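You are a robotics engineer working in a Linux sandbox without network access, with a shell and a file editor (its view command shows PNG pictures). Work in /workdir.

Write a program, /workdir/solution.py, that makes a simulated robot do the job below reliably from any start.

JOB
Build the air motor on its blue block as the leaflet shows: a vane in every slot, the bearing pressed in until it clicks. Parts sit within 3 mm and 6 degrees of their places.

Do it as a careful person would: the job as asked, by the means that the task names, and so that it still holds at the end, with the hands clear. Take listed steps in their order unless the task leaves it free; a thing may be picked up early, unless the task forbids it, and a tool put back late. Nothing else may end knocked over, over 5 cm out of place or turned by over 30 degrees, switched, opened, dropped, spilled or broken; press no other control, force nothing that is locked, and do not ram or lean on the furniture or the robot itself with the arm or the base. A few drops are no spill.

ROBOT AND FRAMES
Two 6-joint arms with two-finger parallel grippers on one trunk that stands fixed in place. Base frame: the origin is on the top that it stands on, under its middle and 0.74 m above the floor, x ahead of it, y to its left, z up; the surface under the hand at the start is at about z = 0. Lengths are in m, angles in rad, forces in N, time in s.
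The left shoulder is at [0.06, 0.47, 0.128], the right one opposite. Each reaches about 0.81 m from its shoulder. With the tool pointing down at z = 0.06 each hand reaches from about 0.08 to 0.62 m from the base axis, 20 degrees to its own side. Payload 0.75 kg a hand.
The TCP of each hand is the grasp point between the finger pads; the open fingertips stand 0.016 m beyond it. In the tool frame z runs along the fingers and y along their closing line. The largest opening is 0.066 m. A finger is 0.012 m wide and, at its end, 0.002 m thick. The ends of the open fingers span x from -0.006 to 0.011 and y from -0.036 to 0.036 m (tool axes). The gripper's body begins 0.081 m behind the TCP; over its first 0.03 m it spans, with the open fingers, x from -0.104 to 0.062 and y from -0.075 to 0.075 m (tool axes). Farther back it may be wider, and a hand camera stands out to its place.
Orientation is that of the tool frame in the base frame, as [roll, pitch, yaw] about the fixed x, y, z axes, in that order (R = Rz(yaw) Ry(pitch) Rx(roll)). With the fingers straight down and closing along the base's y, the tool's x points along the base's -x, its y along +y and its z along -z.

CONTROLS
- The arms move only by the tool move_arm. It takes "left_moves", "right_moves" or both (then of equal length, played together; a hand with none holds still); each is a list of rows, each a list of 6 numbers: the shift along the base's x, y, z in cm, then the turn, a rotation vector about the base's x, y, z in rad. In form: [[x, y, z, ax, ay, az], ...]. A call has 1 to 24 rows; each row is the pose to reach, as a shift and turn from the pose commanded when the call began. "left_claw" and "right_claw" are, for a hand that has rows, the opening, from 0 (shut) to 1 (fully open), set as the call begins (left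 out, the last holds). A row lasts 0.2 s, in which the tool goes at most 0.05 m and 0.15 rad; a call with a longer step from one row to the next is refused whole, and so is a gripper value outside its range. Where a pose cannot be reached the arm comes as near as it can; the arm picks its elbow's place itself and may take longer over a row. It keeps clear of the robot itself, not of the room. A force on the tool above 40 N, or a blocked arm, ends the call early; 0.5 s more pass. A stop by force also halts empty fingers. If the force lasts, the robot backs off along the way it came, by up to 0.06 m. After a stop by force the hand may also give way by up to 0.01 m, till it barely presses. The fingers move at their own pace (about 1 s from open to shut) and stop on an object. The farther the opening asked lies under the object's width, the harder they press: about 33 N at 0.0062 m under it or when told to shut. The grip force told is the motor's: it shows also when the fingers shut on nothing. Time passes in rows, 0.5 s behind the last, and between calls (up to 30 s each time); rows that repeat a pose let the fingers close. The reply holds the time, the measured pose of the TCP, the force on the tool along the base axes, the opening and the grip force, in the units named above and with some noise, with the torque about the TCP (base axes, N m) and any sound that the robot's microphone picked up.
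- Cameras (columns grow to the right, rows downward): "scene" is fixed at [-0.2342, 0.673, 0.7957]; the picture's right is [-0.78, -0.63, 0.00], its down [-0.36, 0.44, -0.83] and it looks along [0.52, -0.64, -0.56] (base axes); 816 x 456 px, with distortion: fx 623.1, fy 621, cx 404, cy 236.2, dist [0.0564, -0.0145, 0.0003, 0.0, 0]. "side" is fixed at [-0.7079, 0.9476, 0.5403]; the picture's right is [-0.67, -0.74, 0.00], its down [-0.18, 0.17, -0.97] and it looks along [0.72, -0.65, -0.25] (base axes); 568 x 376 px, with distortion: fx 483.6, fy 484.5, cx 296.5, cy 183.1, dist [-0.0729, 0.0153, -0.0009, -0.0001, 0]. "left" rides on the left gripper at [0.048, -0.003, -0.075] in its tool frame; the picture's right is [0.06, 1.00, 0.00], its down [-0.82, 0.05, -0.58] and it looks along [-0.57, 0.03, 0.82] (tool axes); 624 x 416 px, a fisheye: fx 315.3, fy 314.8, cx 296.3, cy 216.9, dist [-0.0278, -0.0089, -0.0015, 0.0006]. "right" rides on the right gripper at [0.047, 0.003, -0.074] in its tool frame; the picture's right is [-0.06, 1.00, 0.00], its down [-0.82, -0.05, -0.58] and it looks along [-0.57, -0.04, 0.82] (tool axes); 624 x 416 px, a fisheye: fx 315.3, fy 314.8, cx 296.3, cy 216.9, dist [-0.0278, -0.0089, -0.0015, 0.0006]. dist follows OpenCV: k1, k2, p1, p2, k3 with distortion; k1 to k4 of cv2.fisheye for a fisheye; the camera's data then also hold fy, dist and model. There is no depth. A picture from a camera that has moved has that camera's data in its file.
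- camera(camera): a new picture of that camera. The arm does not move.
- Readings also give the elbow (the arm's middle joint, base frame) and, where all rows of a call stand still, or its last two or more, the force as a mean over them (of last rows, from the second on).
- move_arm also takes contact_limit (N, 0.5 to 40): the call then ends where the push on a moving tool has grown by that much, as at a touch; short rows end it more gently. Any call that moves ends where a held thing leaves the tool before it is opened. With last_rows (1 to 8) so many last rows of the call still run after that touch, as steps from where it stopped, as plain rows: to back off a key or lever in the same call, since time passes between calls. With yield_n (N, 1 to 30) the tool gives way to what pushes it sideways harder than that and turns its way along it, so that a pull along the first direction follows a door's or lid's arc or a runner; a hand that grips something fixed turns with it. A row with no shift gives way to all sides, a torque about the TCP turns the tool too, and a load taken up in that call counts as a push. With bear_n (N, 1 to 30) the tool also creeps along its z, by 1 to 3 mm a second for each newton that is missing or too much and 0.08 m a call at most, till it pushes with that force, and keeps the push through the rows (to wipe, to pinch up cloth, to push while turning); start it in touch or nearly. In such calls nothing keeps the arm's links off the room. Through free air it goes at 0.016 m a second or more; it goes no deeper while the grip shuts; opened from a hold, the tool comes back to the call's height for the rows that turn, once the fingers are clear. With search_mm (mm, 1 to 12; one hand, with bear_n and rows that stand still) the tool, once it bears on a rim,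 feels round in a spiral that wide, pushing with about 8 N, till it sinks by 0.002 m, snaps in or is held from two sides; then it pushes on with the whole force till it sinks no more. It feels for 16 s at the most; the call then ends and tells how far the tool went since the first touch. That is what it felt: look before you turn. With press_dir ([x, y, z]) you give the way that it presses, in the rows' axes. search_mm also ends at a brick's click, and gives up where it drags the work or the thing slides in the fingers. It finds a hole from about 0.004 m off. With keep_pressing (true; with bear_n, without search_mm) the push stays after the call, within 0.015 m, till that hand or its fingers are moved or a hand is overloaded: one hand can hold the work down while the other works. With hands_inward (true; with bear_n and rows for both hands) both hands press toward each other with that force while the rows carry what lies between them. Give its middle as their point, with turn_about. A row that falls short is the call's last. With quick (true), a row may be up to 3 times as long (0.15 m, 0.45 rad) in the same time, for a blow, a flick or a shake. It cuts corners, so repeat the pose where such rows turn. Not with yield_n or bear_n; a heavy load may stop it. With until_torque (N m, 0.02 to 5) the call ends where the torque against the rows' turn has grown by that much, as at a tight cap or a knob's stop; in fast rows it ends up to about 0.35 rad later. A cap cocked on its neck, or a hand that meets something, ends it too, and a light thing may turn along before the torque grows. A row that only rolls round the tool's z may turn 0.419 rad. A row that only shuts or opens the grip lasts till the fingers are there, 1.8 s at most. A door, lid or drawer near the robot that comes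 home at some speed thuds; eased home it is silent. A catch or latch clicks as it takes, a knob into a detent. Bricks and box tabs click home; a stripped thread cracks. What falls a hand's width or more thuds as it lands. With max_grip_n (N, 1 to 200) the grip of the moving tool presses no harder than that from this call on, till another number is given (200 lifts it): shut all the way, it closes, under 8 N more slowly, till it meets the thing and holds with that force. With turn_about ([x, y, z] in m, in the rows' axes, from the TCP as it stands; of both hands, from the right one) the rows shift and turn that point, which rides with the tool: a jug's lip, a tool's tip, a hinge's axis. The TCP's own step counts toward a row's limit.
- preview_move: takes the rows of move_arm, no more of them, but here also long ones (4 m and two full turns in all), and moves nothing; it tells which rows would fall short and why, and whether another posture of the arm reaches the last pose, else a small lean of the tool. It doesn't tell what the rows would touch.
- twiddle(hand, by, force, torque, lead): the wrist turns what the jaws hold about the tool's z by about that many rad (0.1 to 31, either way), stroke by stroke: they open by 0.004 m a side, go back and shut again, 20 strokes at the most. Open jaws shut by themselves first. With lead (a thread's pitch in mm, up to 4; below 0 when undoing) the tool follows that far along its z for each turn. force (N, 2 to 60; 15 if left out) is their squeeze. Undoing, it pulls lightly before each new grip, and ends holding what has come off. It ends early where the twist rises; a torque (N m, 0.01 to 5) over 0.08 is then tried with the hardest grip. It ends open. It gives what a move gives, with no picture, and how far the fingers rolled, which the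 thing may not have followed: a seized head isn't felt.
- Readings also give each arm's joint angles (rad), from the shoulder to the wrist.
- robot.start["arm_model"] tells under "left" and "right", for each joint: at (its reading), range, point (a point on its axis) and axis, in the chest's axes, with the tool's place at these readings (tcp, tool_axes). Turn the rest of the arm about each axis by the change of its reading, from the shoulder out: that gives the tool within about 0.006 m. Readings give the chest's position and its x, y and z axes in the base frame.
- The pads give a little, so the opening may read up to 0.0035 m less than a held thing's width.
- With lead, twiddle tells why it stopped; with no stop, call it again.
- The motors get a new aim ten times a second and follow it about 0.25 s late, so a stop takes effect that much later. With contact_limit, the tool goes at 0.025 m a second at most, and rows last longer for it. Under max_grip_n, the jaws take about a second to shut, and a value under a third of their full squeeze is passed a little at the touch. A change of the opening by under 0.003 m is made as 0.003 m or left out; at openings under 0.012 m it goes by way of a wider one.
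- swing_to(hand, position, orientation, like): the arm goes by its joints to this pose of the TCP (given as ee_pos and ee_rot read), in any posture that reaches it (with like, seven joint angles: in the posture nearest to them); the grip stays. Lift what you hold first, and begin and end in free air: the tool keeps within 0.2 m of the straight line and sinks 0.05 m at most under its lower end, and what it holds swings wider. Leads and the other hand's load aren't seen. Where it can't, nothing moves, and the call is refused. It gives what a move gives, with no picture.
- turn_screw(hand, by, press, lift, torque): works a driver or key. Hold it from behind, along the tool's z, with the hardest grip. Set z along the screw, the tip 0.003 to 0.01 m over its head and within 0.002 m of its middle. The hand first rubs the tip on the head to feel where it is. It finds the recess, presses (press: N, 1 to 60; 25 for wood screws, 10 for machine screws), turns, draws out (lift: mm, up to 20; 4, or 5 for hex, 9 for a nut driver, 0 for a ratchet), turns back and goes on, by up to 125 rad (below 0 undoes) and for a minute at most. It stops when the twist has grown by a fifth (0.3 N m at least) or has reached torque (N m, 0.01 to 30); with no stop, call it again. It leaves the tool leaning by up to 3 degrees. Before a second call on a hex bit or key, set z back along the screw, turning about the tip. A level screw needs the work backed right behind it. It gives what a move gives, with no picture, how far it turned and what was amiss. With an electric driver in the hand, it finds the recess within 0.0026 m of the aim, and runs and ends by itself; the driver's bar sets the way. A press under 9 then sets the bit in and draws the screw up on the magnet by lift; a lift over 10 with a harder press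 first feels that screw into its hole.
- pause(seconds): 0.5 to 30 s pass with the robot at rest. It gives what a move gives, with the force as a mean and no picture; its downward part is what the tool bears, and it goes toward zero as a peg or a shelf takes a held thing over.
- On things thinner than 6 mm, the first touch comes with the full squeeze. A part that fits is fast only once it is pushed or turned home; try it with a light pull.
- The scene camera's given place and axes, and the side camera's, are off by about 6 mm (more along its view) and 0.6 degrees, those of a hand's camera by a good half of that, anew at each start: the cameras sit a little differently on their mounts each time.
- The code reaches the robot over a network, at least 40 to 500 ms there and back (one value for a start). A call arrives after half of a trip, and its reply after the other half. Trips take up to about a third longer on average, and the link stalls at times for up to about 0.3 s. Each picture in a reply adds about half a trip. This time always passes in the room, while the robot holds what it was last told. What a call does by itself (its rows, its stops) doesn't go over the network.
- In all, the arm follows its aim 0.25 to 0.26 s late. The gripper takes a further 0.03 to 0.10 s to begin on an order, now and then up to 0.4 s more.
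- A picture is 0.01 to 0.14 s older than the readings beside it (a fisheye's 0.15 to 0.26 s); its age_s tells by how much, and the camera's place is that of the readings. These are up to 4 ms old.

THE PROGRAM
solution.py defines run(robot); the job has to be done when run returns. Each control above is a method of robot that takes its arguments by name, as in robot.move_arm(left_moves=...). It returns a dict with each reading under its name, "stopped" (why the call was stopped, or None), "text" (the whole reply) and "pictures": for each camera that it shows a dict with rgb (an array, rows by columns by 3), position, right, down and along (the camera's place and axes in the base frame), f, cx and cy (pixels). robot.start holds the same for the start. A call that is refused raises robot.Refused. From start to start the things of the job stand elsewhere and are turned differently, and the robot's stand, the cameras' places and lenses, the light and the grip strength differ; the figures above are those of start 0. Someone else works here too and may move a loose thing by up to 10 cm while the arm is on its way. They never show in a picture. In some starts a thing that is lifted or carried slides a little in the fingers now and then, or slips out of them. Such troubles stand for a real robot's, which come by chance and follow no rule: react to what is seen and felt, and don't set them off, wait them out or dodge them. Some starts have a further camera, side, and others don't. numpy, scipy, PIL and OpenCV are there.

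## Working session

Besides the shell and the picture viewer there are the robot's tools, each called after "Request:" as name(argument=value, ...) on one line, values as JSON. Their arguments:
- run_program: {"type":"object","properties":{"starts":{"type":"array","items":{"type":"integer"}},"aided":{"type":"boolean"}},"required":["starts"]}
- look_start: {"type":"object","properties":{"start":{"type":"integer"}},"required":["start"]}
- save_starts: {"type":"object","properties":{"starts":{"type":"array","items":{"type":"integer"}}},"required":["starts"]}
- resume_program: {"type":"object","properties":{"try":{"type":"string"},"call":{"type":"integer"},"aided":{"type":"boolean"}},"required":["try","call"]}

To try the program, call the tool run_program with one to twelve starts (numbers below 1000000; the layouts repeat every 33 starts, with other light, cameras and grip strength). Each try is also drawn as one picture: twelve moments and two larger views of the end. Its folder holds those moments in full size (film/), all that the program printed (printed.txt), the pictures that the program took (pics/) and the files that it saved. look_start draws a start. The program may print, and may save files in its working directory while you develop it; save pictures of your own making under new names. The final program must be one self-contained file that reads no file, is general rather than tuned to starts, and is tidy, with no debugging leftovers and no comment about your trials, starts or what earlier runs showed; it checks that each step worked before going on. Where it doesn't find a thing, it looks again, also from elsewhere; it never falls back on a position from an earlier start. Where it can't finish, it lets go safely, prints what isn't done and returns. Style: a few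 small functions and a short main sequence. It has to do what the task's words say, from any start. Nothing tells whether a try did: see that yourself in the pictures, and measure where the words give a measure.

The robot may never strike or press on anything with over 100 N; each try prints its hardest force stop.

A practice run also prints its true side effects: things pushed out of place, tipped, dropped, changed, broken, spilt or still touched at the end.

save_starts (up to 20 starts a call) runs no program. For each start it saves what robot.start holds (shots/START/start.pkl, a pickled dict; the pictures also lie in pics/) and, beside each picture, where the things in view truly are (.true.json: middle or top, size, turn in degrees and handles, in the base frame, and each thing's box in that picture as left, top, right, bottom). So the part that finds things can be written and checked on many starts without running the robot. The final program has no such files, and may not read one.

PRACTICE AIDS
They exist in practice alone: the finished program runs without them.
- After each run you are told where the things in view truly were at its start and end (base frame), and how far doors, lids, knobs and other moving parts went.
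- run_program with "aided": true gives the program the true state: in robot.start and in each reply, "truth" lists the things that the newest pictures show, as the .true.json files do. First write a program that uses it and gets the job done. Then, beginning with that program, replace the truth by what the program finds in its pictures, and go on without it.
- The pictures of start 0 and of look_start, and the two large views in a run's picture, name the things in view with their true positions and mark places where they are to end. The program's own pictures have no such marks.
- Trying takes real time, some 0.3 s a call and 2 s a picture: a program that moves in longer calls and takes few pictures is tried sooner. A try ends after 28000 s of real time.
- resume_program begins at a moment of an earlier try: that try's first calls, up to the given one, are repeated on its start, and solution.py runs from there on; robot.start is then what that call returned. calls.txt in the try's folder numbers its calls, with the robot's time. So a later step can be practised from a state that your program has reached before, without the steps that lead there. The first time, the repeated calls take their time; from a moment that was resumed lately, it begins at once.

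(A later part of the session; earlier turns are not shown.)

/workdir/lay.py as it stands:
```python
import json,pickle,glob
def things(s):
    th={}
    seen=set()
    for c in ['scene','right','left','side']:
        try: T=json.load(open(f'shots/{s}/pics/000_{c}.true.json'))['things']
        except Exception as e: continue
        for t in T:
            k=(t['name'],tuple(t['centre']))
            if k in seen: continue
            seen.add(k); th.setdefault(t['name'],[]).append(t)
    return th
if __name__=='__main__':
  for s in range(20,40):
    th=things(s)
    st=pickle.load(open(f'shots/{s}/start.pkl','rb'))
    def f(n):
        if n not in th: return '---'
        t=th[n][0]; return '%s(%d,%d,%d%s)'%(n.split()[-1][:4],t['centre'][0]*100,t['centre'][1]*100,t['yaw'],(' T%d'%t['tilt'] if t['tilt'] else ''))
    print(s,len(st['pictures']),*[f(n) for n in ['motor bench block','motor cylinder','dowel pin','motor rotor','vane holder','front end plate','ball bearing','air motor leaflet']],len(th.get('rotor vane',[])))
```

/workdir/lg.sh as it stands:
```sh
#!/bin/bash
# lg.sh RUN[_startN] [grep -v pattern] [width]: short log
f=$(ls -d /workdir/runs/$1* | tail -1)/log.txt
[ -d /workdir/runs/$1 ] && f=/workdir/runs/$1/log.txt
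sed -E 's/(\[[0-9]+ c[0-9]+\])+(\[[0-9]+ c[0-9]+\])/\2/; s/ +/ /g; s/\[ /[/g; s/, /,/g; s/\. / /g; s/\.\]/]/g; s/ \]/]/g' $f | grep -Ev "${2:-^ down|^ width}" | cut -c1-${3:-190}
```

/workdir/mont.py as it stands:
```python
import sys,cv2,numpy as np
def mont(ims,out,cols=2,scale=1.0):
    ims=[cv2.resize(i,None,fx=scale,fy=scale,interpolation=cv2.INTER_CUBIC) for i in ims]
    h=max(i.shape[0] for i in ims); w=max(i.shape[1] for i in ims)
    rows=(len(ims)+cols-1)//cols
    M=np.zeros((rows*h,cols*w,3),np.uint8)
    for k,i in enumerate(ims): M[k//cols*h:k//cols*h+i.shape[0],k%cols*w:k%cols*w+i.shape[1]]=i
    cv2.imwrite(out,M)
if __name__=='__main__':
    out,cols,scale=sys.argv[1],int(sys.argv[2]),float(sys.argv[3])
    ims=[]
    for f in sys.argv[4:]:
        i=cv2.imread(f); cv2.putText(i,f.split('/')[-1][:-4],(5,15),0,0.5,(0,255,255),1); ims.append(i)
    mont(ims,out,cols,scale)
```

```bash
cd /workdir && cat dev_hooks.py; cat t17.py | head -60
```

```text
# ---- dev hooks
import pickle, os, base64, zlib
np.set_printoptions(precision=2, suppress=True, linewidth=200)
_adjust = adjust
DEV = dict(n=0, calls=0); LASTSCORE = []
def adjust(picture, things, frames, cov, reaches):
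    x, P, counts = _adjust(picture, things, frames, cov, reaches)
    if DEV.get('quiet'): return x, P, counts
    im = cv2.resize(picture.rgb[..., ::-1].astype(np.uint8), None, fx=2, fy=2, interpolation=cv2.INTER_CUBIC)
    o = np.vstack(list(map(placed, frames(x), visible_outlines(things, frames(x)))))
    found, normal, seen, ok = picture.edges(o, 2.5)
    uv = picture.pixels(o[:, :3]); good = ok & (np.abs(np.sum((uv - found) * normal, 1)) < .9)
    for u, s, g in zip(uv, seen, good):
        if s: cv2.circle(im, tuple(int(v) for v in np.round((u + .5) * 2 - .5)), 1, (0, 255, 0) if g else (0, 0, 255), -1)
    DEV['n'] += 1
    cv2.putText(im, '%d c%d' % (DEV['n'], DEV['calls']), (330, 20), 0, .6, (0, 255, 255), 1)
    cv2.imwrite('ov%03d.jpg' % DEV['n'], im, [cv2.IMWRITE_JPEG_QUALITY, 85])
    print('[%d c%d]' % (DEV['n'], DEV['calls']), end='')
    return x, P, counts
class Counting:
    def __init__(s, robot): note_truth(robot.start.get('truth', [])); s.r = robot; s.start = robot.start; s.Refused = robot.Refused
    def __getattr__(s, name):
        f = getattr(s.r, name)
        def call(*a, **k):
            DEV['calls'] += 1
            if DEV['calls'] > 1200 or DEV.get('troubles', 0) > 5: raise RuntimeError('enough')
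            import time; t0 = time.time(); out = f(*a, **k); DEV[name] = DEV.get(name, 0) + time.time() - t0
            if out.get('stopped'): print('STOPPED', out['stopped'])
            if name == 'move_arm':
                side = 'left' if 'left_moves' in k else 'right'
                open('moves.txt', 'a').write(repr((DEV['calls'], side, len(k[side + '_moves']), out['time_s'], list(out[side + '_joint angles']), list(out[side + '_ft_force']), list(out[side + '_moment']), bool(out.get('stopped')))) + '\n')
            if 'truth' in out: note_truth(out['truth'])
            for l in out.get('text', '').split('\n'):
                if any(w in l.lower() for w in ('click', 'thud', 'sound', 'crack', 'heard')): print('SOUND', l[:200])
            return out
        return call
    def __reduce__(s): return (int, ())
def truth(robot, name):
    return [t for t in robot.start['truth'] if t['name'] == name]
def true_flat(t, z=0): return flat(t['centre'][0], t['centre'][1], np.radians(t['yaw']), z)
class _P(pickle.Pickler):
    def persistent_id(s, o):
        if isinstance(o, Counting): return 'robot'
        if callable(o) and globals().get(getattr(o, '__name__', '')) is o: return 'g:' + o.__name__
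class _U(pickle.Unpickler):
    def persistent_load(s, k): return s.robot if k == 'robot' else globals()[k[2:]]
def checkpoint(tag, state):
    _P(open('state_%s.pkl' % tag, 'wb')).dump((state, DEV['calls'])); print('CHECKPOINT', tag, 'call', DEV['calls'])
def restore(robot, run, tag):
    import glob
    u = _U(open(sorted(glob.glob('/workdir/runs/%s*/state_%s.pkl' % (run, tag)))[-1], 'rb')); u.robot = robot
    state, DEV['calls'] = u.load(); return state
_log = open('log.txt', 'w', buffering=1)
_print = print
def print(*a, **k): _print(*a, **k, file=_log)
def aided_bench(robot):
    b = Bench(robot)
    for t, name in ((b.block, 'motor bench block'), (b.cylinder, 'motor cylinder'), (b.rotor, 'motor rotor'), (b.plate, 'front end plate'), (b.bearing, 'ball bearing'), (b.holder, 'vane holder'), (b.leaflet, 'air motor leaflet'), (b.stand, 'dowel pin')):
        t.put(None, true_flat(truth(robot, name)[0]), LYING * [5, 5, 1, 1, 1, 2])
    b.stand.at = b.stand.at @ pose((-.038, 0, 0))
    return b
def said(arm): return [l for l in arm.reply['text'].split('\n') if not l.startswith(('left', 'chest', 'right', 'time'))]
def tell(*names):
    return [(x['name'].split()[-1], [round(v * 1e3) for v in x['centre']], x['yaw'], x['tilt']) for x in DEV.get('truth', []) if any(x['name'].endswith(n) for n in names) and x['centre'][2] > 0.035]

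_track, _best_guess = track, best_guess
def best_guess(arm, picture, things, guesses, least, reaches):
    DEV['quiet'] = True
    try: r = _best_guess(arm, picture, things, guesses, least, reaches)
    finally: DEV['quiet'] = False
    if r:
        keep = snapshot(*things)
        for t in things: t.cov = np.eye(6) * 1e-12
        arm.fit(picture, things, (2.5,)); recall(keep)
    return r
_look_around = look_around
def look_around(arm, picture, things):
    print(' wide', [(t.name, t.seen, t.fitting) for t in things], end=''); at = things[0].at
    DEV['quiet'] = True
    try: r = _look_around(arm, picture, things)
    finally: DEV['quiet'] = False
    keep = snapshot(*things)
    arm.fit(picture, things, (2.5,)); recall(keep)
    print(' ->', (things[0].at - at)[:3, 3] * 1e3, [(t.seen, t.fitting) for t in things])
    return r
def track(arm, things):
    _P(open('tr_%03d.pkl' % (DEV['calls'] + 1), 'wb')).dump((dict(arm=arm, things=things), DEV['calls']))
    return _track(arm, things)

NAMES = dict(block='motor bench block', cylinder='motor cylinder', rotor='motor rotor', bearing='ball bearing', leaflet='air motor leaflet', pin='dowel pin', vane='rotor vane')
NAMES.update({'lying rotor': 'motor rotor', 'front plate': 'front end plate', 'vane holder': 'vane holder', 'pin stand': 'rotor holder'})
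LAST = {}
def note_truth(T):
    DEV['truth'] = T
    for t in T:
        old = LAST.get(t['name'])
        if old and t['name'] != 'rotor vane' and max(old['centre'][2], t['centre'][2]) < .044 and abs(old['centre'][2] - t['centre'][2]) < .003 and np.linalg.norm(np.subtract(old['centre'], t['centre'])) > .008:
            print('MOVED', t['name'], old['centre'], old['yaw'], '->', t['centre'], t['yaw'], t['tilt'])
        LAST[t['name']] = t
def near_truth(thing, at):
    t = LAST.get(NAMES.get(thing.name))
    return round(1e3 * float(np.linalg.norm(at[:2, 3] - t['centre'][:2]))) if t else None
def off_truth(thing):
    t = LAST.get(NAMES.get(thing.name))
    return t and 'true-off %s %.0f' % (np.round(1e3 * (thing.pose[:2, 3] - t['centre'][:2])), np.degrees(wrap(yaw_of(thing.pose) - np.radians(t['yaw']))))
def held_truth(part):
    c = apply(part.pose, [0, 0, part.height / 2]); T = [t for t in DEV.get('truth', []) if t['name'] == NAMES.get(part.name)]
    t = T and min(T, key=lambda t: np.linalg.norm(c - t['centre']))
    return t and 'true %s tilt %d' % (np.round(1e3 * (t['centre'] - c)), t['tilt'])
def in_motor():
    B = LAST.get('motor bench block')
    if not B: return [[]]
    rel = lambda t: apply(inverse(true_flat(B)), t['centre']) * 1e3
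    inside = [t for t in DEV.get('truth', []) if t is not B and np.linalg.norm(rel(t)[:2]) < 35]
    return ['%s %s %d/%d' % (t['name'].split()[-1][:3], np.round(rel(t)).astype(int), np.degrees(wrap(np.radians(t['yaw'] - B['yaw']))), t['tilt']) for t in inside if t['name'] != 'rotor vane'] + [
        sorted((round(rel(t)[2]), round(float(np.hypot(*rel(t)[:2])), 1), t['tilt']) for t in inside if t['name'] == 'rotor vane')]
def small(views):
    import copy
    out = [(p, copy.copy(q)) for p, q in views]
    for _, q in out: q.rgb, q.mask = q.rgb.astype(np.uint8), q.mask.astype(np.uint8)
    return out
def film(bench):
    DEV['troubles'] = DEV.get('troubles', 0) + 1
    cv2.imwrite('trouble%d.jpg' % DEV['calls'], np.asarray(bench.robot.camera(camera='scene')['pictures']['scene']['rgb'])[..., ::-1])
    print('  truth', [(t['name'].split()[-1], np.round(np.array(t['centre']) * 1e3).astype(int).tolist(), t['tilt']) for t in DEV.get('truth', [])])
def refresh(b):
    class R: start = pickle.load(open('/workdir/shots/0/start.pkl', 'rb'))
    fresh = Bench(R)
    for t, f in zip(b.things, fresh.things):
        for k, v in vars(f).items():
            if k not in ('parent', 'at', 'cov', 'fallen') and (k != 'mark' or t is not b.block): setattr(t, k, v)
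    for a in b.arms: a.mishaps = getattr(a, "mishaps", [])
    return b
_attempt, _Bench, _run = attempt, Bench, run
def attempt(bench, step):
    DEV['step'] = DEV.get('step', -1) + 1
    if DEV['step'] < FROM[1] or DEV['step'] > UNTIL: return
    checkpoint('s%d' % DEV['step'], dict(bench=bench)); print('STEP', step.__name__)
    return _attempt(bench, step)
def run(robot):
    import time, traceback
    robot, t0 = Counting(robot), time.time()
    if FROM[0]:
        b = refresh(restore(robot, FROM[0], 's%d' % FROM[1])['bench'])
        globals()['Bench'] = lambda robot: globals().update(Bench=_Bench) or b
    try: _run(robot)
    except RuntimeError: print("ENOUGH")
    except Exception: print(traceback.format_exc())
    print('END', DEV['calls'], round(time.time() - t0), 'cam', round(DEV.get('camera', 0)), 'move', round(DEV.get('move_arm', 0)), 'cpu', round(time.process_time()), in_motor())
from lib import *
import lib
def state(run, call):
    st = lib._U(open(sorted(glob.glob(f'/workdir/runs/{run}*/tr_{call:03d}.pkl'))[-1], 'rb')).load()[0]
    arm, things = st['arm'], st['things']
    arm.robot = Replay(shot(run, call))
    return arm, things
def top_view(picture, thing, z, half=32, res=0.1):
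    xs = np.arange(-half, half, res) * MM
    P = np.stack(np.meshgrid(xs, -xs, z * MM), -1)[:, :, 0]
    return picture.sample(picture.rgb, picture.pixels(apply(inverse(picture.eye) @ thing.pose, P)))
if __name__ == '__main__':
    ims = []
    for run, call in (('046', 171), ('046', 166), ('045', 174), ('045', 180), ('045', 260), ('046', 308)):
        arm, things = state(run, call)
        picture = track(arm, things)
        cyl = arm.bench.cylinder
        im = np.clip(top_view(picture, cyl, 45) * 2, 0, 255)[..., ::-1].astype(np.uint8).copy()
        for (x, y), r in (((0, 0), 29), ((0, -2.95), 23.5), ((0, 24.7), 2.22)):
            for a in np.arange(0, TURN, 0.5 if r < 5 else 0.1):
                im[int(round((32 - y - r * np.sin(a)) * 10)), int(round((32 + x + r * np.cos(a)) * 10))] = (0, 255, 0)
        ims.append(cv2.resize(im[10:210, 160:480], None, fx=2, fy=2, interpolation=cv2.INTER_NEAREST))
    mont(ims, 'v/a.png', 2, 1)
```

```bash
cd /workdir && ./lg.sh 060_start91 '^ down|^ width|guesses' 230 | awk '/STEP set_vane/{n++} n>=4' | head -90
```

```text
STEP set_vane
 slot costs [5.82 5.62 5.95 6.18 5.81 6.04 5.88 5.68 2.93 2.73 2.96 2.76] [0,1,2,3,4,5]
plan rotor left 1.7 lean 0.3 [-1.04 0.4 1.47 -0.12 1.05 0.53] [-1.17 0.43 1.42 0.26 1.11 -0.83]
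[148 c414] settle rotor [2.6 -0.8 13.8 14.8 -3.7] [(80,71),(13,12),(107,68),(93,69)]
[149 c416] settle rotor [-2.2 0.3 0 4.1 1.7] [(79,69),(13,12),(104,67),(94,68)]
[150 c418] settle rotor [0.5 0.1 -1.5 1.7 4.2] [(78,69),(13,12),(103,68),(94,66)]
[151 c421] round [-0.74 -0.99 -0.26 5.84 -3.63] [(74,63),(13,12),(87,57),(93,52)]
 turned 1.08 [0.16 0.92 0.46 12.64 4.87] [-4.6,15.5,-4.0]
[152 c427] rotor yaw -3.1 ['cyl [1 0 53] 0/0','pin [0 24 48] 0/1','rot [0 0 61] -2/0',[(52,14.0,0),(52,14.8,0),(92,13.2,25)]]
 slot costs [inf inf 5.88 6.11 5.95 5.72 3.07 2.87 2.97 2.77 5.54 5.34] [0,1,2,3,4,5]
plan rotor left 1.65 lean 0.3 [-1.04 0.4 1.47 -0.13 1.05 0.56] [-1.17 0.42 1.43 0.26 1.11 -0.83]
[153 c430] settle rotor [-1.7 1.4 11.4 1.3 -0.9] [(78,68),(13,11),(106,63),(93,72)]
[154 c432] settle rotor [0.4 -0.1 -0.6 0.7 -2.6] [(76,65),(13,11),(104,62),(94,73)]
[155 c435] round [-0.97 0.12 1.73 3.21 -5.08] [(69,52),(13,12),(89,54),(94,69)]
 turned 1.1 [-0.05 0.23 0.33 12.8 0.69] [-6.5,16.3,-2.7]
[156 c441] rotor yaw 5.1 ['cyl [1 1 53] 0/0','pin [1 25 48] 0/1','rot [0 0 61] 65/0',[(52,14.9,0),(52,14.9,0),(80,10.8,89)]]
 slot costs [6.16 6.39 4.87 4.67 2.94 2.74 3.17 2.97 6.72 6.49 5.82 6.05] [0,1,2,3,4,5]
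[157 c446] spot vane holder True 107 98 [-0.81 2.11] true-off [2 -1] -1
plan vane right 2.71 lean 0.3 [1.56 -0.24 2.49 -0.36 0.83 1.47] [1.18 0.44 1.36 -0.12 1.07 0.5]
[158 c450] settle vane [0.7 -0.6 13.2 8.7 -2.8] [(130,113),(46,37)]
[159 c452] settle vane [-0.6 0.6 -1 2.3 11.3] [(130,111),(46,34)]
[160 c455] round [-0.81 -0.27 -0.76 2.47 2.73] [(120,102),(46,35)]
[161 c458] held 43 42 [0.84 0.09 0.07 16.05 0.1] true [-2 2 -0] tilt 1
[162 c460] peek vane 43 42 [-0.08 0.08 -0.13 3.8 1.16] true [-3 2 -2] tilt 2 
 settle vane [-1.2 0.7 12.9 3.9 -1.2] [(68,63),(13,6),(99,70),(84,48),(43,26)]
 settle vane [2.1 1.8 6 13.9 3.1] [(65,60),(13,6),(98,64),(78,35),(43,24)]
 settle vane [-0.9 -2 -4.8 11.6 2.1] [(61,59),(13,7),(87,60),(61,28),(43,28)]
 settle vane [2.5 1 5.9 13.4 0.8] [(64,61),(13,8),(98,72),(81,42),(43,26)]
 settle vane [-1.1 0.5 -5.3 9.1 -2.9] [(61,59),(13,9),(86,57),(60,30),(43,20)]
[168 c472] lower vane 41.0 [-1.1 -0.3 -3.9 4.3 -1.6] -1.3 [(59,57),(13,9),(83,56),(52,37),(31,18)] true [-3 2 -1] tilt 2
[169 c474] lower vane 33.0 [-1.3 -0.4 0.3 1.1 0.1] -1.8 [(57,55),(13,10),(78,53),(48,25),(27,15)] true [-4 2 -1] tilt 1
[170 c479] ends [-5.5 11.3 15.3 12.1 14.9 -5.5] 26.0 [(52,14.9,0),(52,14.9,0),(52,16.3,0),(80,9.5,89)]
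CHECKPOINT s12 call 479
STEP set_vane
 slot costs [6.11 6.38 4.92 4.71 3 2.78 3.24 3.03 6.7 6.43 5.83 6.1] [0,1,2,3]
[171 c481] spot vane holder True 105 96 [0.18 1.09] true-off [2 -1] -1
plan vane right 4.69 lean 0.3 [1.49 -0.35 2.59 -0.35 0.83 1.4] [1.25 0.69 0.93 -0.27 1.53 1.58]
[172 c485] settle vane [0.6 -1.6 11.6 18.7 -1.3] [(129,112),(46,37)]
[173 c487] settle vane [-0.5 0.4 -0.2 11.5 2] [(128,112),(40,33)]
[174 c490] round [-0.36 1.22 0.59 4.57 7.95] [(116,101),(40,34)]
[175 c493] held 42 42 [1.25 0.12 0.09 23.82 -0.12] true [-1 2 -0] tilt 1
[176 c495] peek vane 42 42 [0 0.03 -0.02 1.72 0.77] true [-3 2 -1] tilt 2 
[177 c497] settle vane [1 -1.2 8.5 0.2 -2.6] [(77,65),(5,3),(97,59),(86,55),(42,28)]
[178 c499] settle vane [0.2 0.9 6 12.8 0.1] [(76,64),(4,2),(94,57),(82,51),(42,28)]
 settle vane [-0.4 1 5.9 14.3 3.8] [(78,65),(3,1),(94,58),(80,53),(42,24)]
 settle vane [2 0.6 5.5 5.9 -3.7] [(76,64),(5,5),(98,62),(83,59),(42,21)]
[182 c505] AGAIN
[183 c508] peek vane 42 42 [0.45 0.01 0.37 9.6 0.12] true [-3 2 -1] tilt 1 
 settle vane [0.5 -1.7 6.6 5.8 -4.7] [(76,65),(3,2),(92,57),(79,50),(42,25)]
 settle vane [1.1 0.5 5.8 10.9 3] [(76,65),(4,3),(94,60),(81,57),(42,23)]
 settle vane [-1.1 1.1 5.7 19 1.5] [(75,64),(2,2),(90,56),(77,49),(42,27)]
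 settle vane [-1.6 -0.5 5.6 6.4 0.6] [(74,64),(1,1),(90,56),(74,49),(42,26)]
 settle vane [0.4 -0.1 5.5 12.7 2.7] [(76,65),(3,2),(93,55),(79,50),(42,20)]
[189 c520] lower vane 41.0 [0.4 1.6 13.1 22.8 3.5] 2.2 [(75,64),(4,3),(94,59),(78,48),(42,23)] true [-4 2 -1] tilt 1
STOPPED stopped in row 9 (right hand): the force on the tool passed its limit at 40 N (the readings are from after the stop); the commanded pose is now the measured one
[190 c522] lower vane 33.0 [-0.3 3.2 20.6 39.1 5.7] -9.7 [(74,64),(4,2),(91,56),(77,46),(42,18)] true [-3 2 -1] tilt 2
[191 c524] lower vane 33.0 [0.4 3.7 20.4 45.9 2.8] -0.1 [(75,65),(3,2),(93,55),(79,47),(42,13)] true [-3 2 -1] tilt 3
 AGAIN
[193 c527] peek vane 44 44 [9 -0.12 -11.17 173.51 -3.16] true [-8 2 11] tilt 3 
[194 c530] settle vane [1.8 -1.3 9.6 12.8 -0.5] [(85,76),(1,1),(86,58),(85,61),(48,34)]
 settle vane [1.2 -1.8 -2.1 15.8 -0.7] [(83,74),(0,0),(75,50),(68,41),(48,26)]
 settle vane [-0.3 -0.5 -4.9 5.8 1.2] [(82,71),(0,0),(72,46),(58,33),(48,30)]
[197 c536] settle vane [-1.7 0.2 -1.3 3.8 -1] [(81,70),(0,0),(73,46),(60,41),(48,33)]
[199 c538] AGAIN
[200 c542] peek vane 48 46 [-0.03 -0.07 -0.06 1.03 0.83] true [-5 3 11] tilt 10 
 settle vane [-0.7 -1 10.7 6.1 -2.8] [(85,77),(0,0),(83,59),(84,58),(48,28)]
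 settle vane [0.1 1 1.5 3.1 0.7] [(82,72),(0,0),(77,51),(73,48),(48,27)]
[203 c549] settle vane [-0 -2.1 -5.2 11.6 0.7] [(82,71),(0,0),(73,46),(62,33),(42,35)]
[204 c551] settle vane [-0.3 -1.2 -4.3 6.2 3.9] [(82,71),(0,0),(73,47),(62,35),(48,39)]
 settle vane [0.8 0.6 4.5 6.7 2.3] [(84,76),(0,0),(78,49),(80,56),(48,28)]
[206 c555] lower vane 41.0 [0.8 -0.2 -3.3 0.2 3.5] -1.4 [(79,71),(0,0),(71,43),(57,34),(36,28)] true [1 -1 -12] tilt 90
[207 c557] lower vane 33.0 [0.4 -0.6 -0.7 3.2 -1.8] -11.4 [(80,72),(0,0),(70,44),(50,27),(30,23)] true [1 -1 -7] tilt 90
[208 c562] ends [-5.5 18.5 15.3 -5.5 -5.5 15.3] 27.0 [(52,14.9,0),(52,15.6,0),(52,15.6,0),(52,19.0,0),(80,8.1,90)]
CHECKPOINT s13 call 562
STEP set_vane
 slot costs [6.54 6.65 5.1 5.29 3.08 3.46 3.35 4.04 7.13 7.01 6.3 6.41] [0,1]
plan rotor left 1.63 lean 0.3 [-1.02 0.41 1.44 -0.17 1.08 0.71] [-1.14 0.39 1.47 0.18 1.04 -0.51]
[209 c568] settle rotor [-0.8 -2.2 11.6 8.3 5.3] [(82,72),(12,11),(106,70),(92,77)]
[210 c570] settle rotor [0.7 -0.8 -0.4 0.4 -1.4] [(82,71),(12,12),(104,69),(92,74)]
[211 c573] round [-0.05 0.21 0.3 6.54 -3.35] [(68,57),(11,11),(89,63),(92,73)]
 turned 0.96 [0.97 -0.15 0.11 12.8 -3.31] [-6.0,16.2,-3.4]
[212 c579] rotor yaw -1.7 ['cyl [1 1 53] 0/0','pin [0 24 48] 0/1','rot [0 0 61] 117/0',[(52,15.3,0),(52,16.0,0),(52,16.0,0),(52,18.0,0),(80,15.7,91)]]
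 slot costs [6.16 6.05 3.1 3.55 3.18 3.69 6.18 6.33 6.28 6.4 6.18 6.29] [0,1]
plan rotor left 1.65 lean 0.3 [-1.01 0.42 1.42 -0.2 1.12 0.84] [-1.14 0.39 1.47 0.18 1.04 -0.51]
[213 c582] settle rotor [-0.7 0.8 12.6 2.3 2.3] [(86,73),(12,11),(107,66),(92,77)]
[214 c584] settle rotor [0.7 -0.9 -0.2 1.2 -3.4] [(82,69),(12,12),(103,61),(92,70)]
[215 c587] round [-0.82 -0.26 0.5 1.42 0.77] [(68,61),(9,9),(88,56),(90,78)]
 turned 1.08 [0.6 -0.97 -0.03 11.86 -0.63] [-7.4,16.1,-3.1]
[216 c593] rotor yaw 0.3 ['cyl [1 1 53] 0/0','pin [0 24 48] 0/1','rot [0 0 61] -180/0',[(52,15.2,0),(52,16.1,0),(52,16.1,0),(52,17.5,0),(76,15.6,91)]]
 slot costs [3.21 3.77 3.19 3.73 6.42 6.31 inf inf 6.22 6.33 5.76 5.71] [0,1]
```

```bash
cd /workdir && ./lg.sh 060_start91 '^ down|^ width|guesses' 230 | awk '/STEP set_vane/{n++} n>=1 && n<=3' | head -70
```

```text
STEP set_vane
 slot costs [7.11 inf 5.78 5.96 5.54 5.37 2.93 2.76 2.88 2.71 5.83 5.66] [0,1,2,3,4,5,6,7,8,9,10,11]
[98 c280] spot vane holder True 105 97 [0.16 -0.22] true-off [2 -1] -1
plan vane right 2.69 lean 0.3 [1.66 0.08 2.13 -0.34 0.91 1.55] [1.04 0.46 1.33 0.22 1.11 -0.7]
[99 c283] settle vane [-1.5 0.4 8.8 7.2 6] [(122,101),(46,38)]
[100 c285] settle vane [-0 -0.2 -0.8 2.2 3.3] [(120,94),(46,38)]
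[101 c288] round [0.11 -0.05 -0.43 6.59 -2.29] [(104,80),(46,40)]
[102 c291] held 41 40 [1.07 0.11 -0.03 23.59 -0.74] true [-2 2 -0] tilt 1
[103 c294] peek vane 41 40 [0.12 0.04 -0.08 2.74 -0.33] true [-3 2 -2] tilt 2 
[104 c296] settle vane [0 -1.3 8.9 5 -0.6] [(68,63),(13,10),(95,66),(84,60),(41,38)]
[105 c298] settle vane [-1 1.3 -2.6 6.6 8.6] [(66,63),(13,10),(88,57),(66,45),(41,30)]
[106 c300] settle vane [-0.8 -0.3 -0.5 1.7 -3.6] [(67,64),(13,7),(89,55),(70,53),(41,30)]
[107 c302] lower vane 41.0 [1.6 -0.9 2.7 6.6 -1.4] 0.4 [(66,62),(13,10),(87,53),(69,51),(35,31)] true [-3 2 -1] tilt 1
[108 c304] lower vane 33.0 [2 -0.8 9.8 14.2 2] 8.4 [(65,62),(13,10),(89,55),(69,51),(33,32)] true [-3 2 -1] tilt 2
 AGAIN
[109 c307] peek vane 41 40 [-0.59 -0.11 0.02 14.55 1.79] true [-3 2 -2] tilt 3 
[110 c309] settle vane [0.1 0.4 9.7 4.8 1.9] [(68,63),(13,11),(99,66),(85,63),(41,37)]
[111 c311] settle vane [-0.8 1.4 0.8 5 -3.2] [(67,63),(13,10),(91,59),(72,50),(41,32)]
[112 c313] settle vane [-0.1 -1 0.4 4.4 4.2] [(67,63),(13,9),(91,53),(71,55),(41,34)]
[113 c315] settle vane [1.1 -0.8 -0.5 0.8 2.8] [(66,62),(13,10),(92,59),(73,55),(41,32)]
[114 c317] settle vane [-0.2 -0.4 -0 1.1 4.3] [(66,62),(13,9),(91,55),(73,62),(41,33)]
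[115 c319] lower vane 41.0 [-0 -0.1 -0.5 2.7 2.1] 0.2 [(66,62),(13,10),(84,51),(60,47),(33,20)] true [-4 2 -2] tilt 2
[116 c321] lower vane 33.0 [-0.3 0.2 1.1 2.6 4.4] -0.1 [(64,60),(13,10),(80,56),(48,36),(27,16)] true [-3 2 -2] tilt 2
[117 c326] ends [-5.5 -5.5 -5.5 -5.5 13.3 -5.5] 32.0 [(52,14.0,0)]
CHECKPOINT s9 call 326
STEP set_vane
 slot costs [inf inf 5.75 5.94 5.61 5.43 2.95 2.78 2.88 2.71 5.74 5.57] [0,1,2,3,4,5,6,7,10,11]
[118 c328] spot vane holder True 105 96 [0.49 -0.59] true-off [2 -3] -1
plan vane right 2.75 lean 0.3 [1.63 -0.03 2.26 -0.35 0.87 1.54] [1.19 0.46 1.34 -0.15 1.1 0.63]
[119 c331] settle vane [-1.7 -1.5 9.9 21.1 16.2] [(130,109),(46,38)]
[120 c333] settle vane [1.3 0.2 1.2 9 0.5] [(130,108),(40,33)]
[121 c335] settle vane [-0.1 -0 0.1 1.4 -4.5] [(130,106),(46,35)]
[122 c338] round [-0.99 -0.54 0.09 3.51 -5] [(116,91),(46,36)]
[123 c341] held 42 40 [0.83 -0.41 -0 19.2 6.26] true [-2 2 1] tilt 0
[125 c343] peek vane 45 44 [6.55 0.6 -10.19 121.44 -7.29] true [-7 0 10] tilt 2 
[126 c345] settle vane [0.1 1.2 10.7 7.3 1.1] [(91,77),(13,8),(96,64),(86,71),(45,36)]
[127 c347] settle vane [0.5 0.3 1.7 1.9 4.6] [(89,76),(13,9),(90,62),(73,65),(45,37)]
[128 c349] lower vane 41.0 [-0.1 0.5 -0.9 3.9 -0.5] 1.9 [(88,76),(13,10),(84,59),(56,42),(35,25)] true [-5 0 9] tilt 8
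[129 c351] lower vane 33.0 [-0.6 0.2 -0.1 4.8 2.4] 6.3 [(85,72),(13,8),(80,57),(47,34),(29,23)] true [-6 1 9] tilt 9
[130 c356] ends [-5.5 13.7 -5.5 16.1 12.9 -5.5] 42.0 [(52,14.0,0),(91,11.0,40)]
CHECKPOINT s10 call 356
STEP set_vane
 slot costs [inf inf 5.83 6.04 5.66 5.49 2.98 2.8 2.9 2.72 5.73 5.55] [0,1,2,3,4,5,10,11]
plan rotor left 1.66 lean 0.3 [-1.17 0.42 1.43 0.26 1.1 -0.8] [-1.04 0.4 1.47 -0.11 1.04 0.49]
[131 c362] settle rotor [-2.4 -1.1 14.4 12.3 6.4] [(80,70),(13,11),(105,72),(93,61)]
[132 c364] settle rotor [1.7 0.5 -0.2 2.6 1.9] [(77,67),(13,12),(104,70),(93,52)]
[133 c366] settle rotor [-0.7 0.1 -1.2 0.8 0.6] [(76,65),(13,11),(102,65),(94,52)]
[134 c369] round [-0.92 1.17 -0.11 1.55 -4.07] [(73,58),(13,12),(87,48),(90,59)]
 turned -1.02 [-0.62 0.06 0.12 15.71 -1.65] [-8.8,14.6,-4.9]
[135 c375] rotor yaw -1.9 ['cyl [0 0 53] 0/0','pin [1 25 48] 0/1','rot [0 0 61] -62/0',[(52,13.6,0),(92,12.8,28)]]
 slot costs [5.93 5.76 6.1 6.3 5.98 6.19 6.06 5.88 2.87 2.7 2.92 2.74] [0,1,2,3,4,5,10,11]
[136 c380] spot vane holder True 105 96 [0.31 -0.31] true-off [2 -2] -1
plan vane right 2.72 lean 0.3 [1.6 -0.13 2.38 -0.36 0.85 1.51] [1.04 0.46 1.33 0.22 1.1 -0.68]
[137 c383] settle vane [-1.7 -1.6 10.6 15.5 7.1] [(130,107),(46,38)]
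[138 c385] settle vane [0.2 1.4 0.1 8.4 6.2] [(130,105),(40,37)]
[139 c387] settle vane [0.3 -0.7 0 7.4 -10.9] [(130,112),(46,34)]
[140 c390] round [-0.6 0.64 -0.14 7.91 4.38] [(120,93),(46,34)]
[141 c393] held 42 40 [0.67 -0.12 -0.15 17.38 2.58] true [-1 2 -0] tilt 1
[142 c395] peek vane 42 40 [0.18 0.02 -0.18 3.64 -0.5] true [-3 2 -2] tilt 2 
[143 c397] settle vane [0.4 0.3 10.5 9.3 0.5] [(70,64),(13,5),(96,71),(85,62),(42,33)]
 settle vane [0.6 0.2 0.8 1.2 4.1] [(65,62),(13,8),(90,63),(74,56),(42,25)]
[145 c401] lower vane 41.0 [0.5 0.2 0.3 1.2 8.5] -4.7 [(64,63),(13,6),(83,61),(64,50),(32,11)] true [-3 2 -3] tilt 1
[146 c403] lower vane 33.0 [-0.7 0.2 -1 5.3 5.1] -1.4 [(63,62),(13,7),(79,57),(48,40),(26,12)] true [-3 3 -2] tilt 2
[147 c408] ends [-5.5 -5.5 -5.5 19.3 14.1 14.1] 30.0 [(52,14.4,0),(52,15.0,0),(92,12.8,28)]
CHECKPOINT s11 call 408
```

```bash
cd /workdir && cat ovs.py; ./lg.sh 060_start91 '^ down|^ width' 230 | grep -n -B2 -A2 -E 'c343|c527' | head -20; python ovs.py 3 1 380,150,820,750 060_91:123 124 125
```

```text
"""ovs.py cols scale x0,y0,x1,y1 run:n ... -> v/a.png"""
import sys,cv2,glob,os
from mont import mont
if os.path.exists('v/a.png'): os.remove('v/a.png')
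x0,y0,x1,y1=map(int,sys.argv[3].split(',')); ims=[]
for a in sys.argv[4:]:
    if ':' in a: r,a=a.split(':'); run=sorted(glob.glob('runs/'+r.replace('_','_start')))[-1]
    im=cv2.imread(f'{run}/ov{int(a):03d}.jpg')[y0:y1,x0:x1].copy(); cv2.putText(im,r+':'+a,(5,im.shape[0]-8),0,.7,(0,255,255),2); ims.append(im)
mont(ims,'v/a.png',int(sys.argv[1]),float(sys.argv[2]))
177-[122 c338] round [-0.99 -0.54 0.09 3.51 -5] [(116,91),(46,36)]
178-[123 c341] held 42 40 [0.83 -0.41 -0 19.2 6.26] true [-2 2 1] tilt 0
179:[124 c343] guesses vane [0.88,0.89,0.85,0.9,0.89,0.89,0.5,0.74]
180:[125 c343] peek vane 45 44 [6.55 0.6 -10.19 121.44 -7.29] true [-7 0 10] tilt 2 
181-[126 c345] settle vane [0.1 1.2 10.7 7.3 1.1] [(91,77),(13,8),(96,64),(86,71),(45,36)]
182-[127 c347] settle vane [0.5 0.3 1.7 1.9 4.6] [(89,76),(13,9),(90,62),(73,65),(45,37)]
--
284-[191 c524] lower vane 33.0 [0.4 3.7 20.4 45.9 2.8] -0.1 [(75,65),(3,2),(93,55),(79,47),(42,13)] true [-3 2 -1] tilt 3
285- AGAIN
286:[192 c527] guesses vane [0.71,0.89,0.85,0.92]
287:[193 c527] peek vane 44 44 [9 -0.12 -11.17 173.51 -3.16] true [-8 2 11] tilt 3 
288-[194 c530] settle vane [1.8 -1.3 9.6 12.8 -0.5] [(85,76),(1,1),(86,58),(85,61),(48,34)]
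289-[195 c532] guesses vane [0.8,0.73,0.68,0.61,0.58,0.71,0.35,0.56]
```

View /workdir/v/a.png

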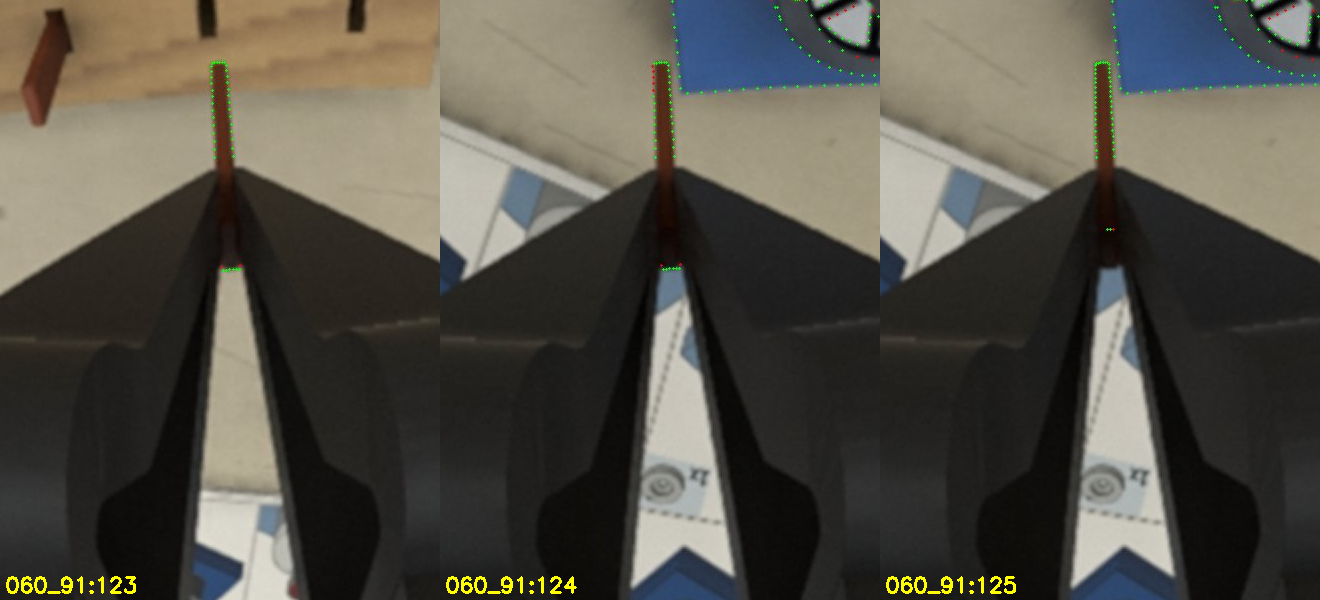

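```bash
cd /workdir && ./lg.sh 060_start68 '^ down|^ width' 200 | awk '/STEP set_pin/{n++} n>=1' | head -24
```

```text
STEP set_pin
 guesses pin stand [0.6,0.96]
[20 c88] spot pin stand True 85 85 [-0.11 0.3] true-off [4 -1] -0
plan pin right 4.4 lean 0.75 [1.2 0.81 1.1 0.14 0.49 -0.22] [1.07 0.52 1.55 -0.76 1.32 2]
[21 c94] settle pin [3.6 1 -1.4 8.3 -4] [(79,76),(45,45)]
[22 c96] settle pin [-2.2 0.2 -0.1 4.8 11.5] [(78,77),(45,44)]
[23 c98] settle pin [0.8 0.1 -2.9 7.1 -3.9] [(80,80),(45,43)]
[24 c101] round [-0.01 0.2 -0.23 14.1 -3.92] [(60,47),(45,45)]
[25 c104] held 48 48 [0 -0.11 0.22 3.96 -1.91] true [-4 2 -0] tilt 1
[26 c107] guesses pin [0.83,0.75,0.52,0.54,0.76,0.77,0.91]
[27 c107] peek pin 49 48 [6.33 -3.8 4.29 267.48 -2.97] true [-2 1 -4] tilt 1 
[28 c109] settle pin [-0.6 1.5 4.7 2.8 1.9] [(155,87),(49,47)]
[29 c111] settle pin [-0.2 0.8 0.9 8.1 3.8] [(158,86),(49,45)]
[30 c113] settle pin [-0.4 -0.7 -0.3 8.1 -0.7] [(158,85),(49,45)]
[31 c115] settle pin [-0.8 0.8 -0.2 3.7 -0.5] [(159,86),(49,44)]
[32 c117] lower pin 12.4 [-1.2 0 5 10.9 1.8] 4.6 [(160,89),(42,34)] true [-2 1 -4] tilt 15
[33 c119] lower pin 12.4 [-1.5 -0.4 5 11.9 3] 8.8 [(160,86),(42,33)] true [-1 1 -4] tilt 16
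 AGAIN
[34 c122] guesses pin [0.88,0.83,0.63,0.54,0.85,0.85,0.72,0.87]
 peek pin 50 43 [0.02 0.04 0.08 4.24 0.98] true [-0 -0 -4] tilt 15 
[35 c124] settle pin [-0.3 1.5 6.5 6.3 -0.1] [(155,85),(50,45)]
[36 c126] settle pin [-0.4 1.3 0.3 1.9 -1.7] [(159,86),(50,44)]
[37 c128] settle pin [-0.3 -0.8 -0.1 2.3 2.2] [(158,86),(50,45)]
[38 c130] settle pin [-0.1 0.1 -0.4 1.5 -1.2] [(159,89),(50,45)]
```

```bash
cd /workdir && python ovs.py 3 1 380,100,820,830 060_68:25 26 27
```

```text
(no output)
```

View /workdir/v/a.png

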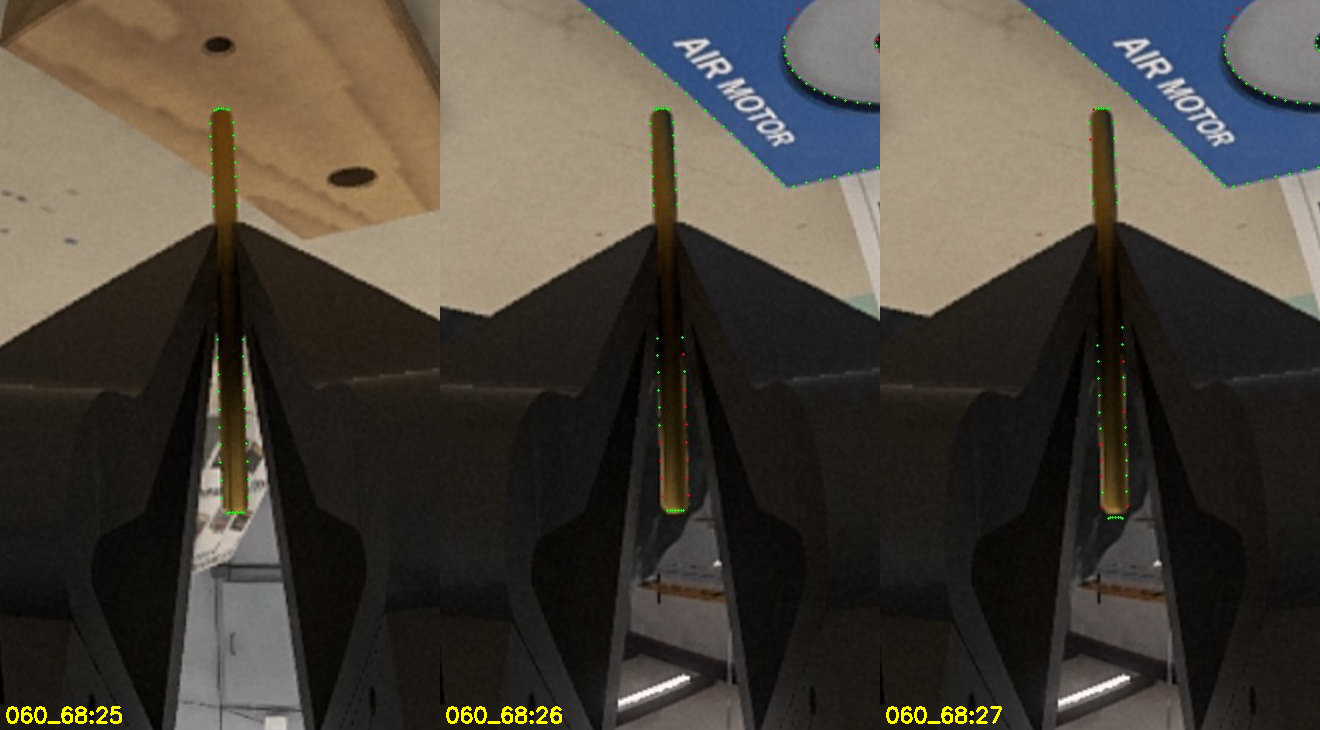

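```bash
cd /workdir && cat lib.py; ls runs | tail -50 | tr '\n' ' '; ls runs/060_start91 | head -5; ls runs/060_start91/pics | wc -l; nproc; df -h /workdir | tail -1
```

```text
import glob,pickle,json
LASTSCORE=[]; exec(''.join(l for f in sorted(glob.glob('/workdir/src/*.py')) for l in open(f) if not l.rstrip().endswith('#D') or 'LASTSCORE' in l))
from mont import mont
from lay import things as true_things
np.set_printoptions(precision=2,suppress=True,linewidth=180)
def start(s): return pickle.load(open(f'/workdir/shots/{s}/start.pkl','rb'))
def draw(pic,uvs,scale=2,crop=None):
    im=cv2.resize(pic.rgb[...,::-1].astype(np.uint8),None,fx=scale,fy=scale,interpolation=cv2.INTER_CUBIC)
    for k,uv in enumerate(uvs):
        for u in uv:
            if np.all(np.abs(u)<5000): cv2.circle(im,tuple(int(x) for x in np.round((u+.5)*scale-.5)),1,[(0,255,0),(0,0,255),(0,255,255),(255,0,255)][k%4],-1)
    if crop is not None: im=im[int(crop[1]*scale):int(crop[3]*scale),int(crop[0]*scale):int(crop[2]*scale)]
    return im
def tflat(t,z=0): return flat(t['centre'][0],t['centre'][1],np.radians(t['yaw']),z)
class _U(pickle.Unpickler):
    def persistent_load(s,k): return None if k=='robot' else globals()[k[2:]]
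def load(run,tag):
    st=_U(open(sorted(glob.glob(f'/workdir/runs/{run}*/state_{tag}.pkl'))[-1],'rb')).load()[0]
    for p in [v[1] for v in st.get('views',[])]+st.get('pics',[])+([st['scene']] if 'scene' in st else []): p.rgb=p.rgb.astype(np.float32); p.mask=p.mask.astype(np.float32)
    return st
class Fake:
    def __init__(s,n): s.start=start(n)
def layout(n):
    """Bench with true places (things hidden in start pictures are taken from the same layout's other shots)."""
    b=Bench(Fake(n)); th=true_things(n)
    extra=json.load(open('/workdir/extra.json')) if glob.glob('/workdir/extra.json') else {}
    for t,name in ((b.block,'motor bench block'),(b.cylinder,'motor cylinder'),(b.rotor,'motor rotor'),(b.plate,'front end plate'),(b.bearing,'ball bearing'),(b.holder,'vane holder'),(b.leaflet,'air motor leaflet'),(b.stand,'dowel pin')):
        if name in th: t.put(None,tflat(th[name][0]),LYING); t.truth=th[name][0]
    if b.stand.at is not None:
        b.stand.at=b.stand.at@pose((-.038,0,0)); b.pin.put(b.stand,pose((.038,0,.005)),LYING)
    if b.holder.at is not None:
        for k,v in enumerate(b.vanes): v.put(b.holder,flat(0.036*(k-2.5),0,np.pi/2,0.006),LYING)
    for t, v in ((b.pin, (4, 68, 27, 24)), (b.cylinder, (58, 45, 30, 66)), (b.rotor, (12, 83, 70, 34)), (b.plate, (57.5, 12, 6.5, 66)), (b.bearing, (28, 8, 6, 46)), *[(v, (3, 44, 36, 20)) for v in b.vanes]):
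        t.width, t.height, t.hold, t.opening = np.array(v) * MM
    return b
def shot(run, call):
    """camera data of a call of a run"""
    import os
    run=sorted(glob.glob('/workdir/runs/'+run+'*'))[-1]
    calls=[int(l.split()[0]) for l in open(run+'/calls.txt') if l.split()[-1]=='camera']
    files=[f for f in sorted(glob.glob(run+'/pics/*.png')) if not os.path.basename(f).startswith('000')]
    f=files[calls[-len(files):].index(call)]
    d=json.load(open(f[:-4]+'.json')); d['rgb']=cv2.imread(f)[...,::-1]; return d
class Replay:
    def __init__(s,d): s.d=d
    def camera(s,camera): return dict(pictures={camera:s.d})
042_start1 042_start6 043_start1 044_start0 045_start1 046_start7 047_start15 047_start4 048_start4 049_start4 050_start15 050_start4 051_start4 052_start4 053_start15 054_start39 054_start42 054_start50 054_start52 055_start0 056_start52 057_start0 058_start67 058_start73 058_start80 058_start82 058_start83 058_start85 058_start87 058_start89 058_start91 058_start92 058_start93 058_start97 059_start67 059_start82 059_start89 059_start91 060_start68 060_start70 060_start73 060_start76 060_start81 060_start82 060_start85 060_start86 060_start89 060_start91 060_start93 060_start97 calls.txt
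film
film.png
log.txt
moves.txt
822
2
/dev/vda        252G  7.1G   75G   9% /
```

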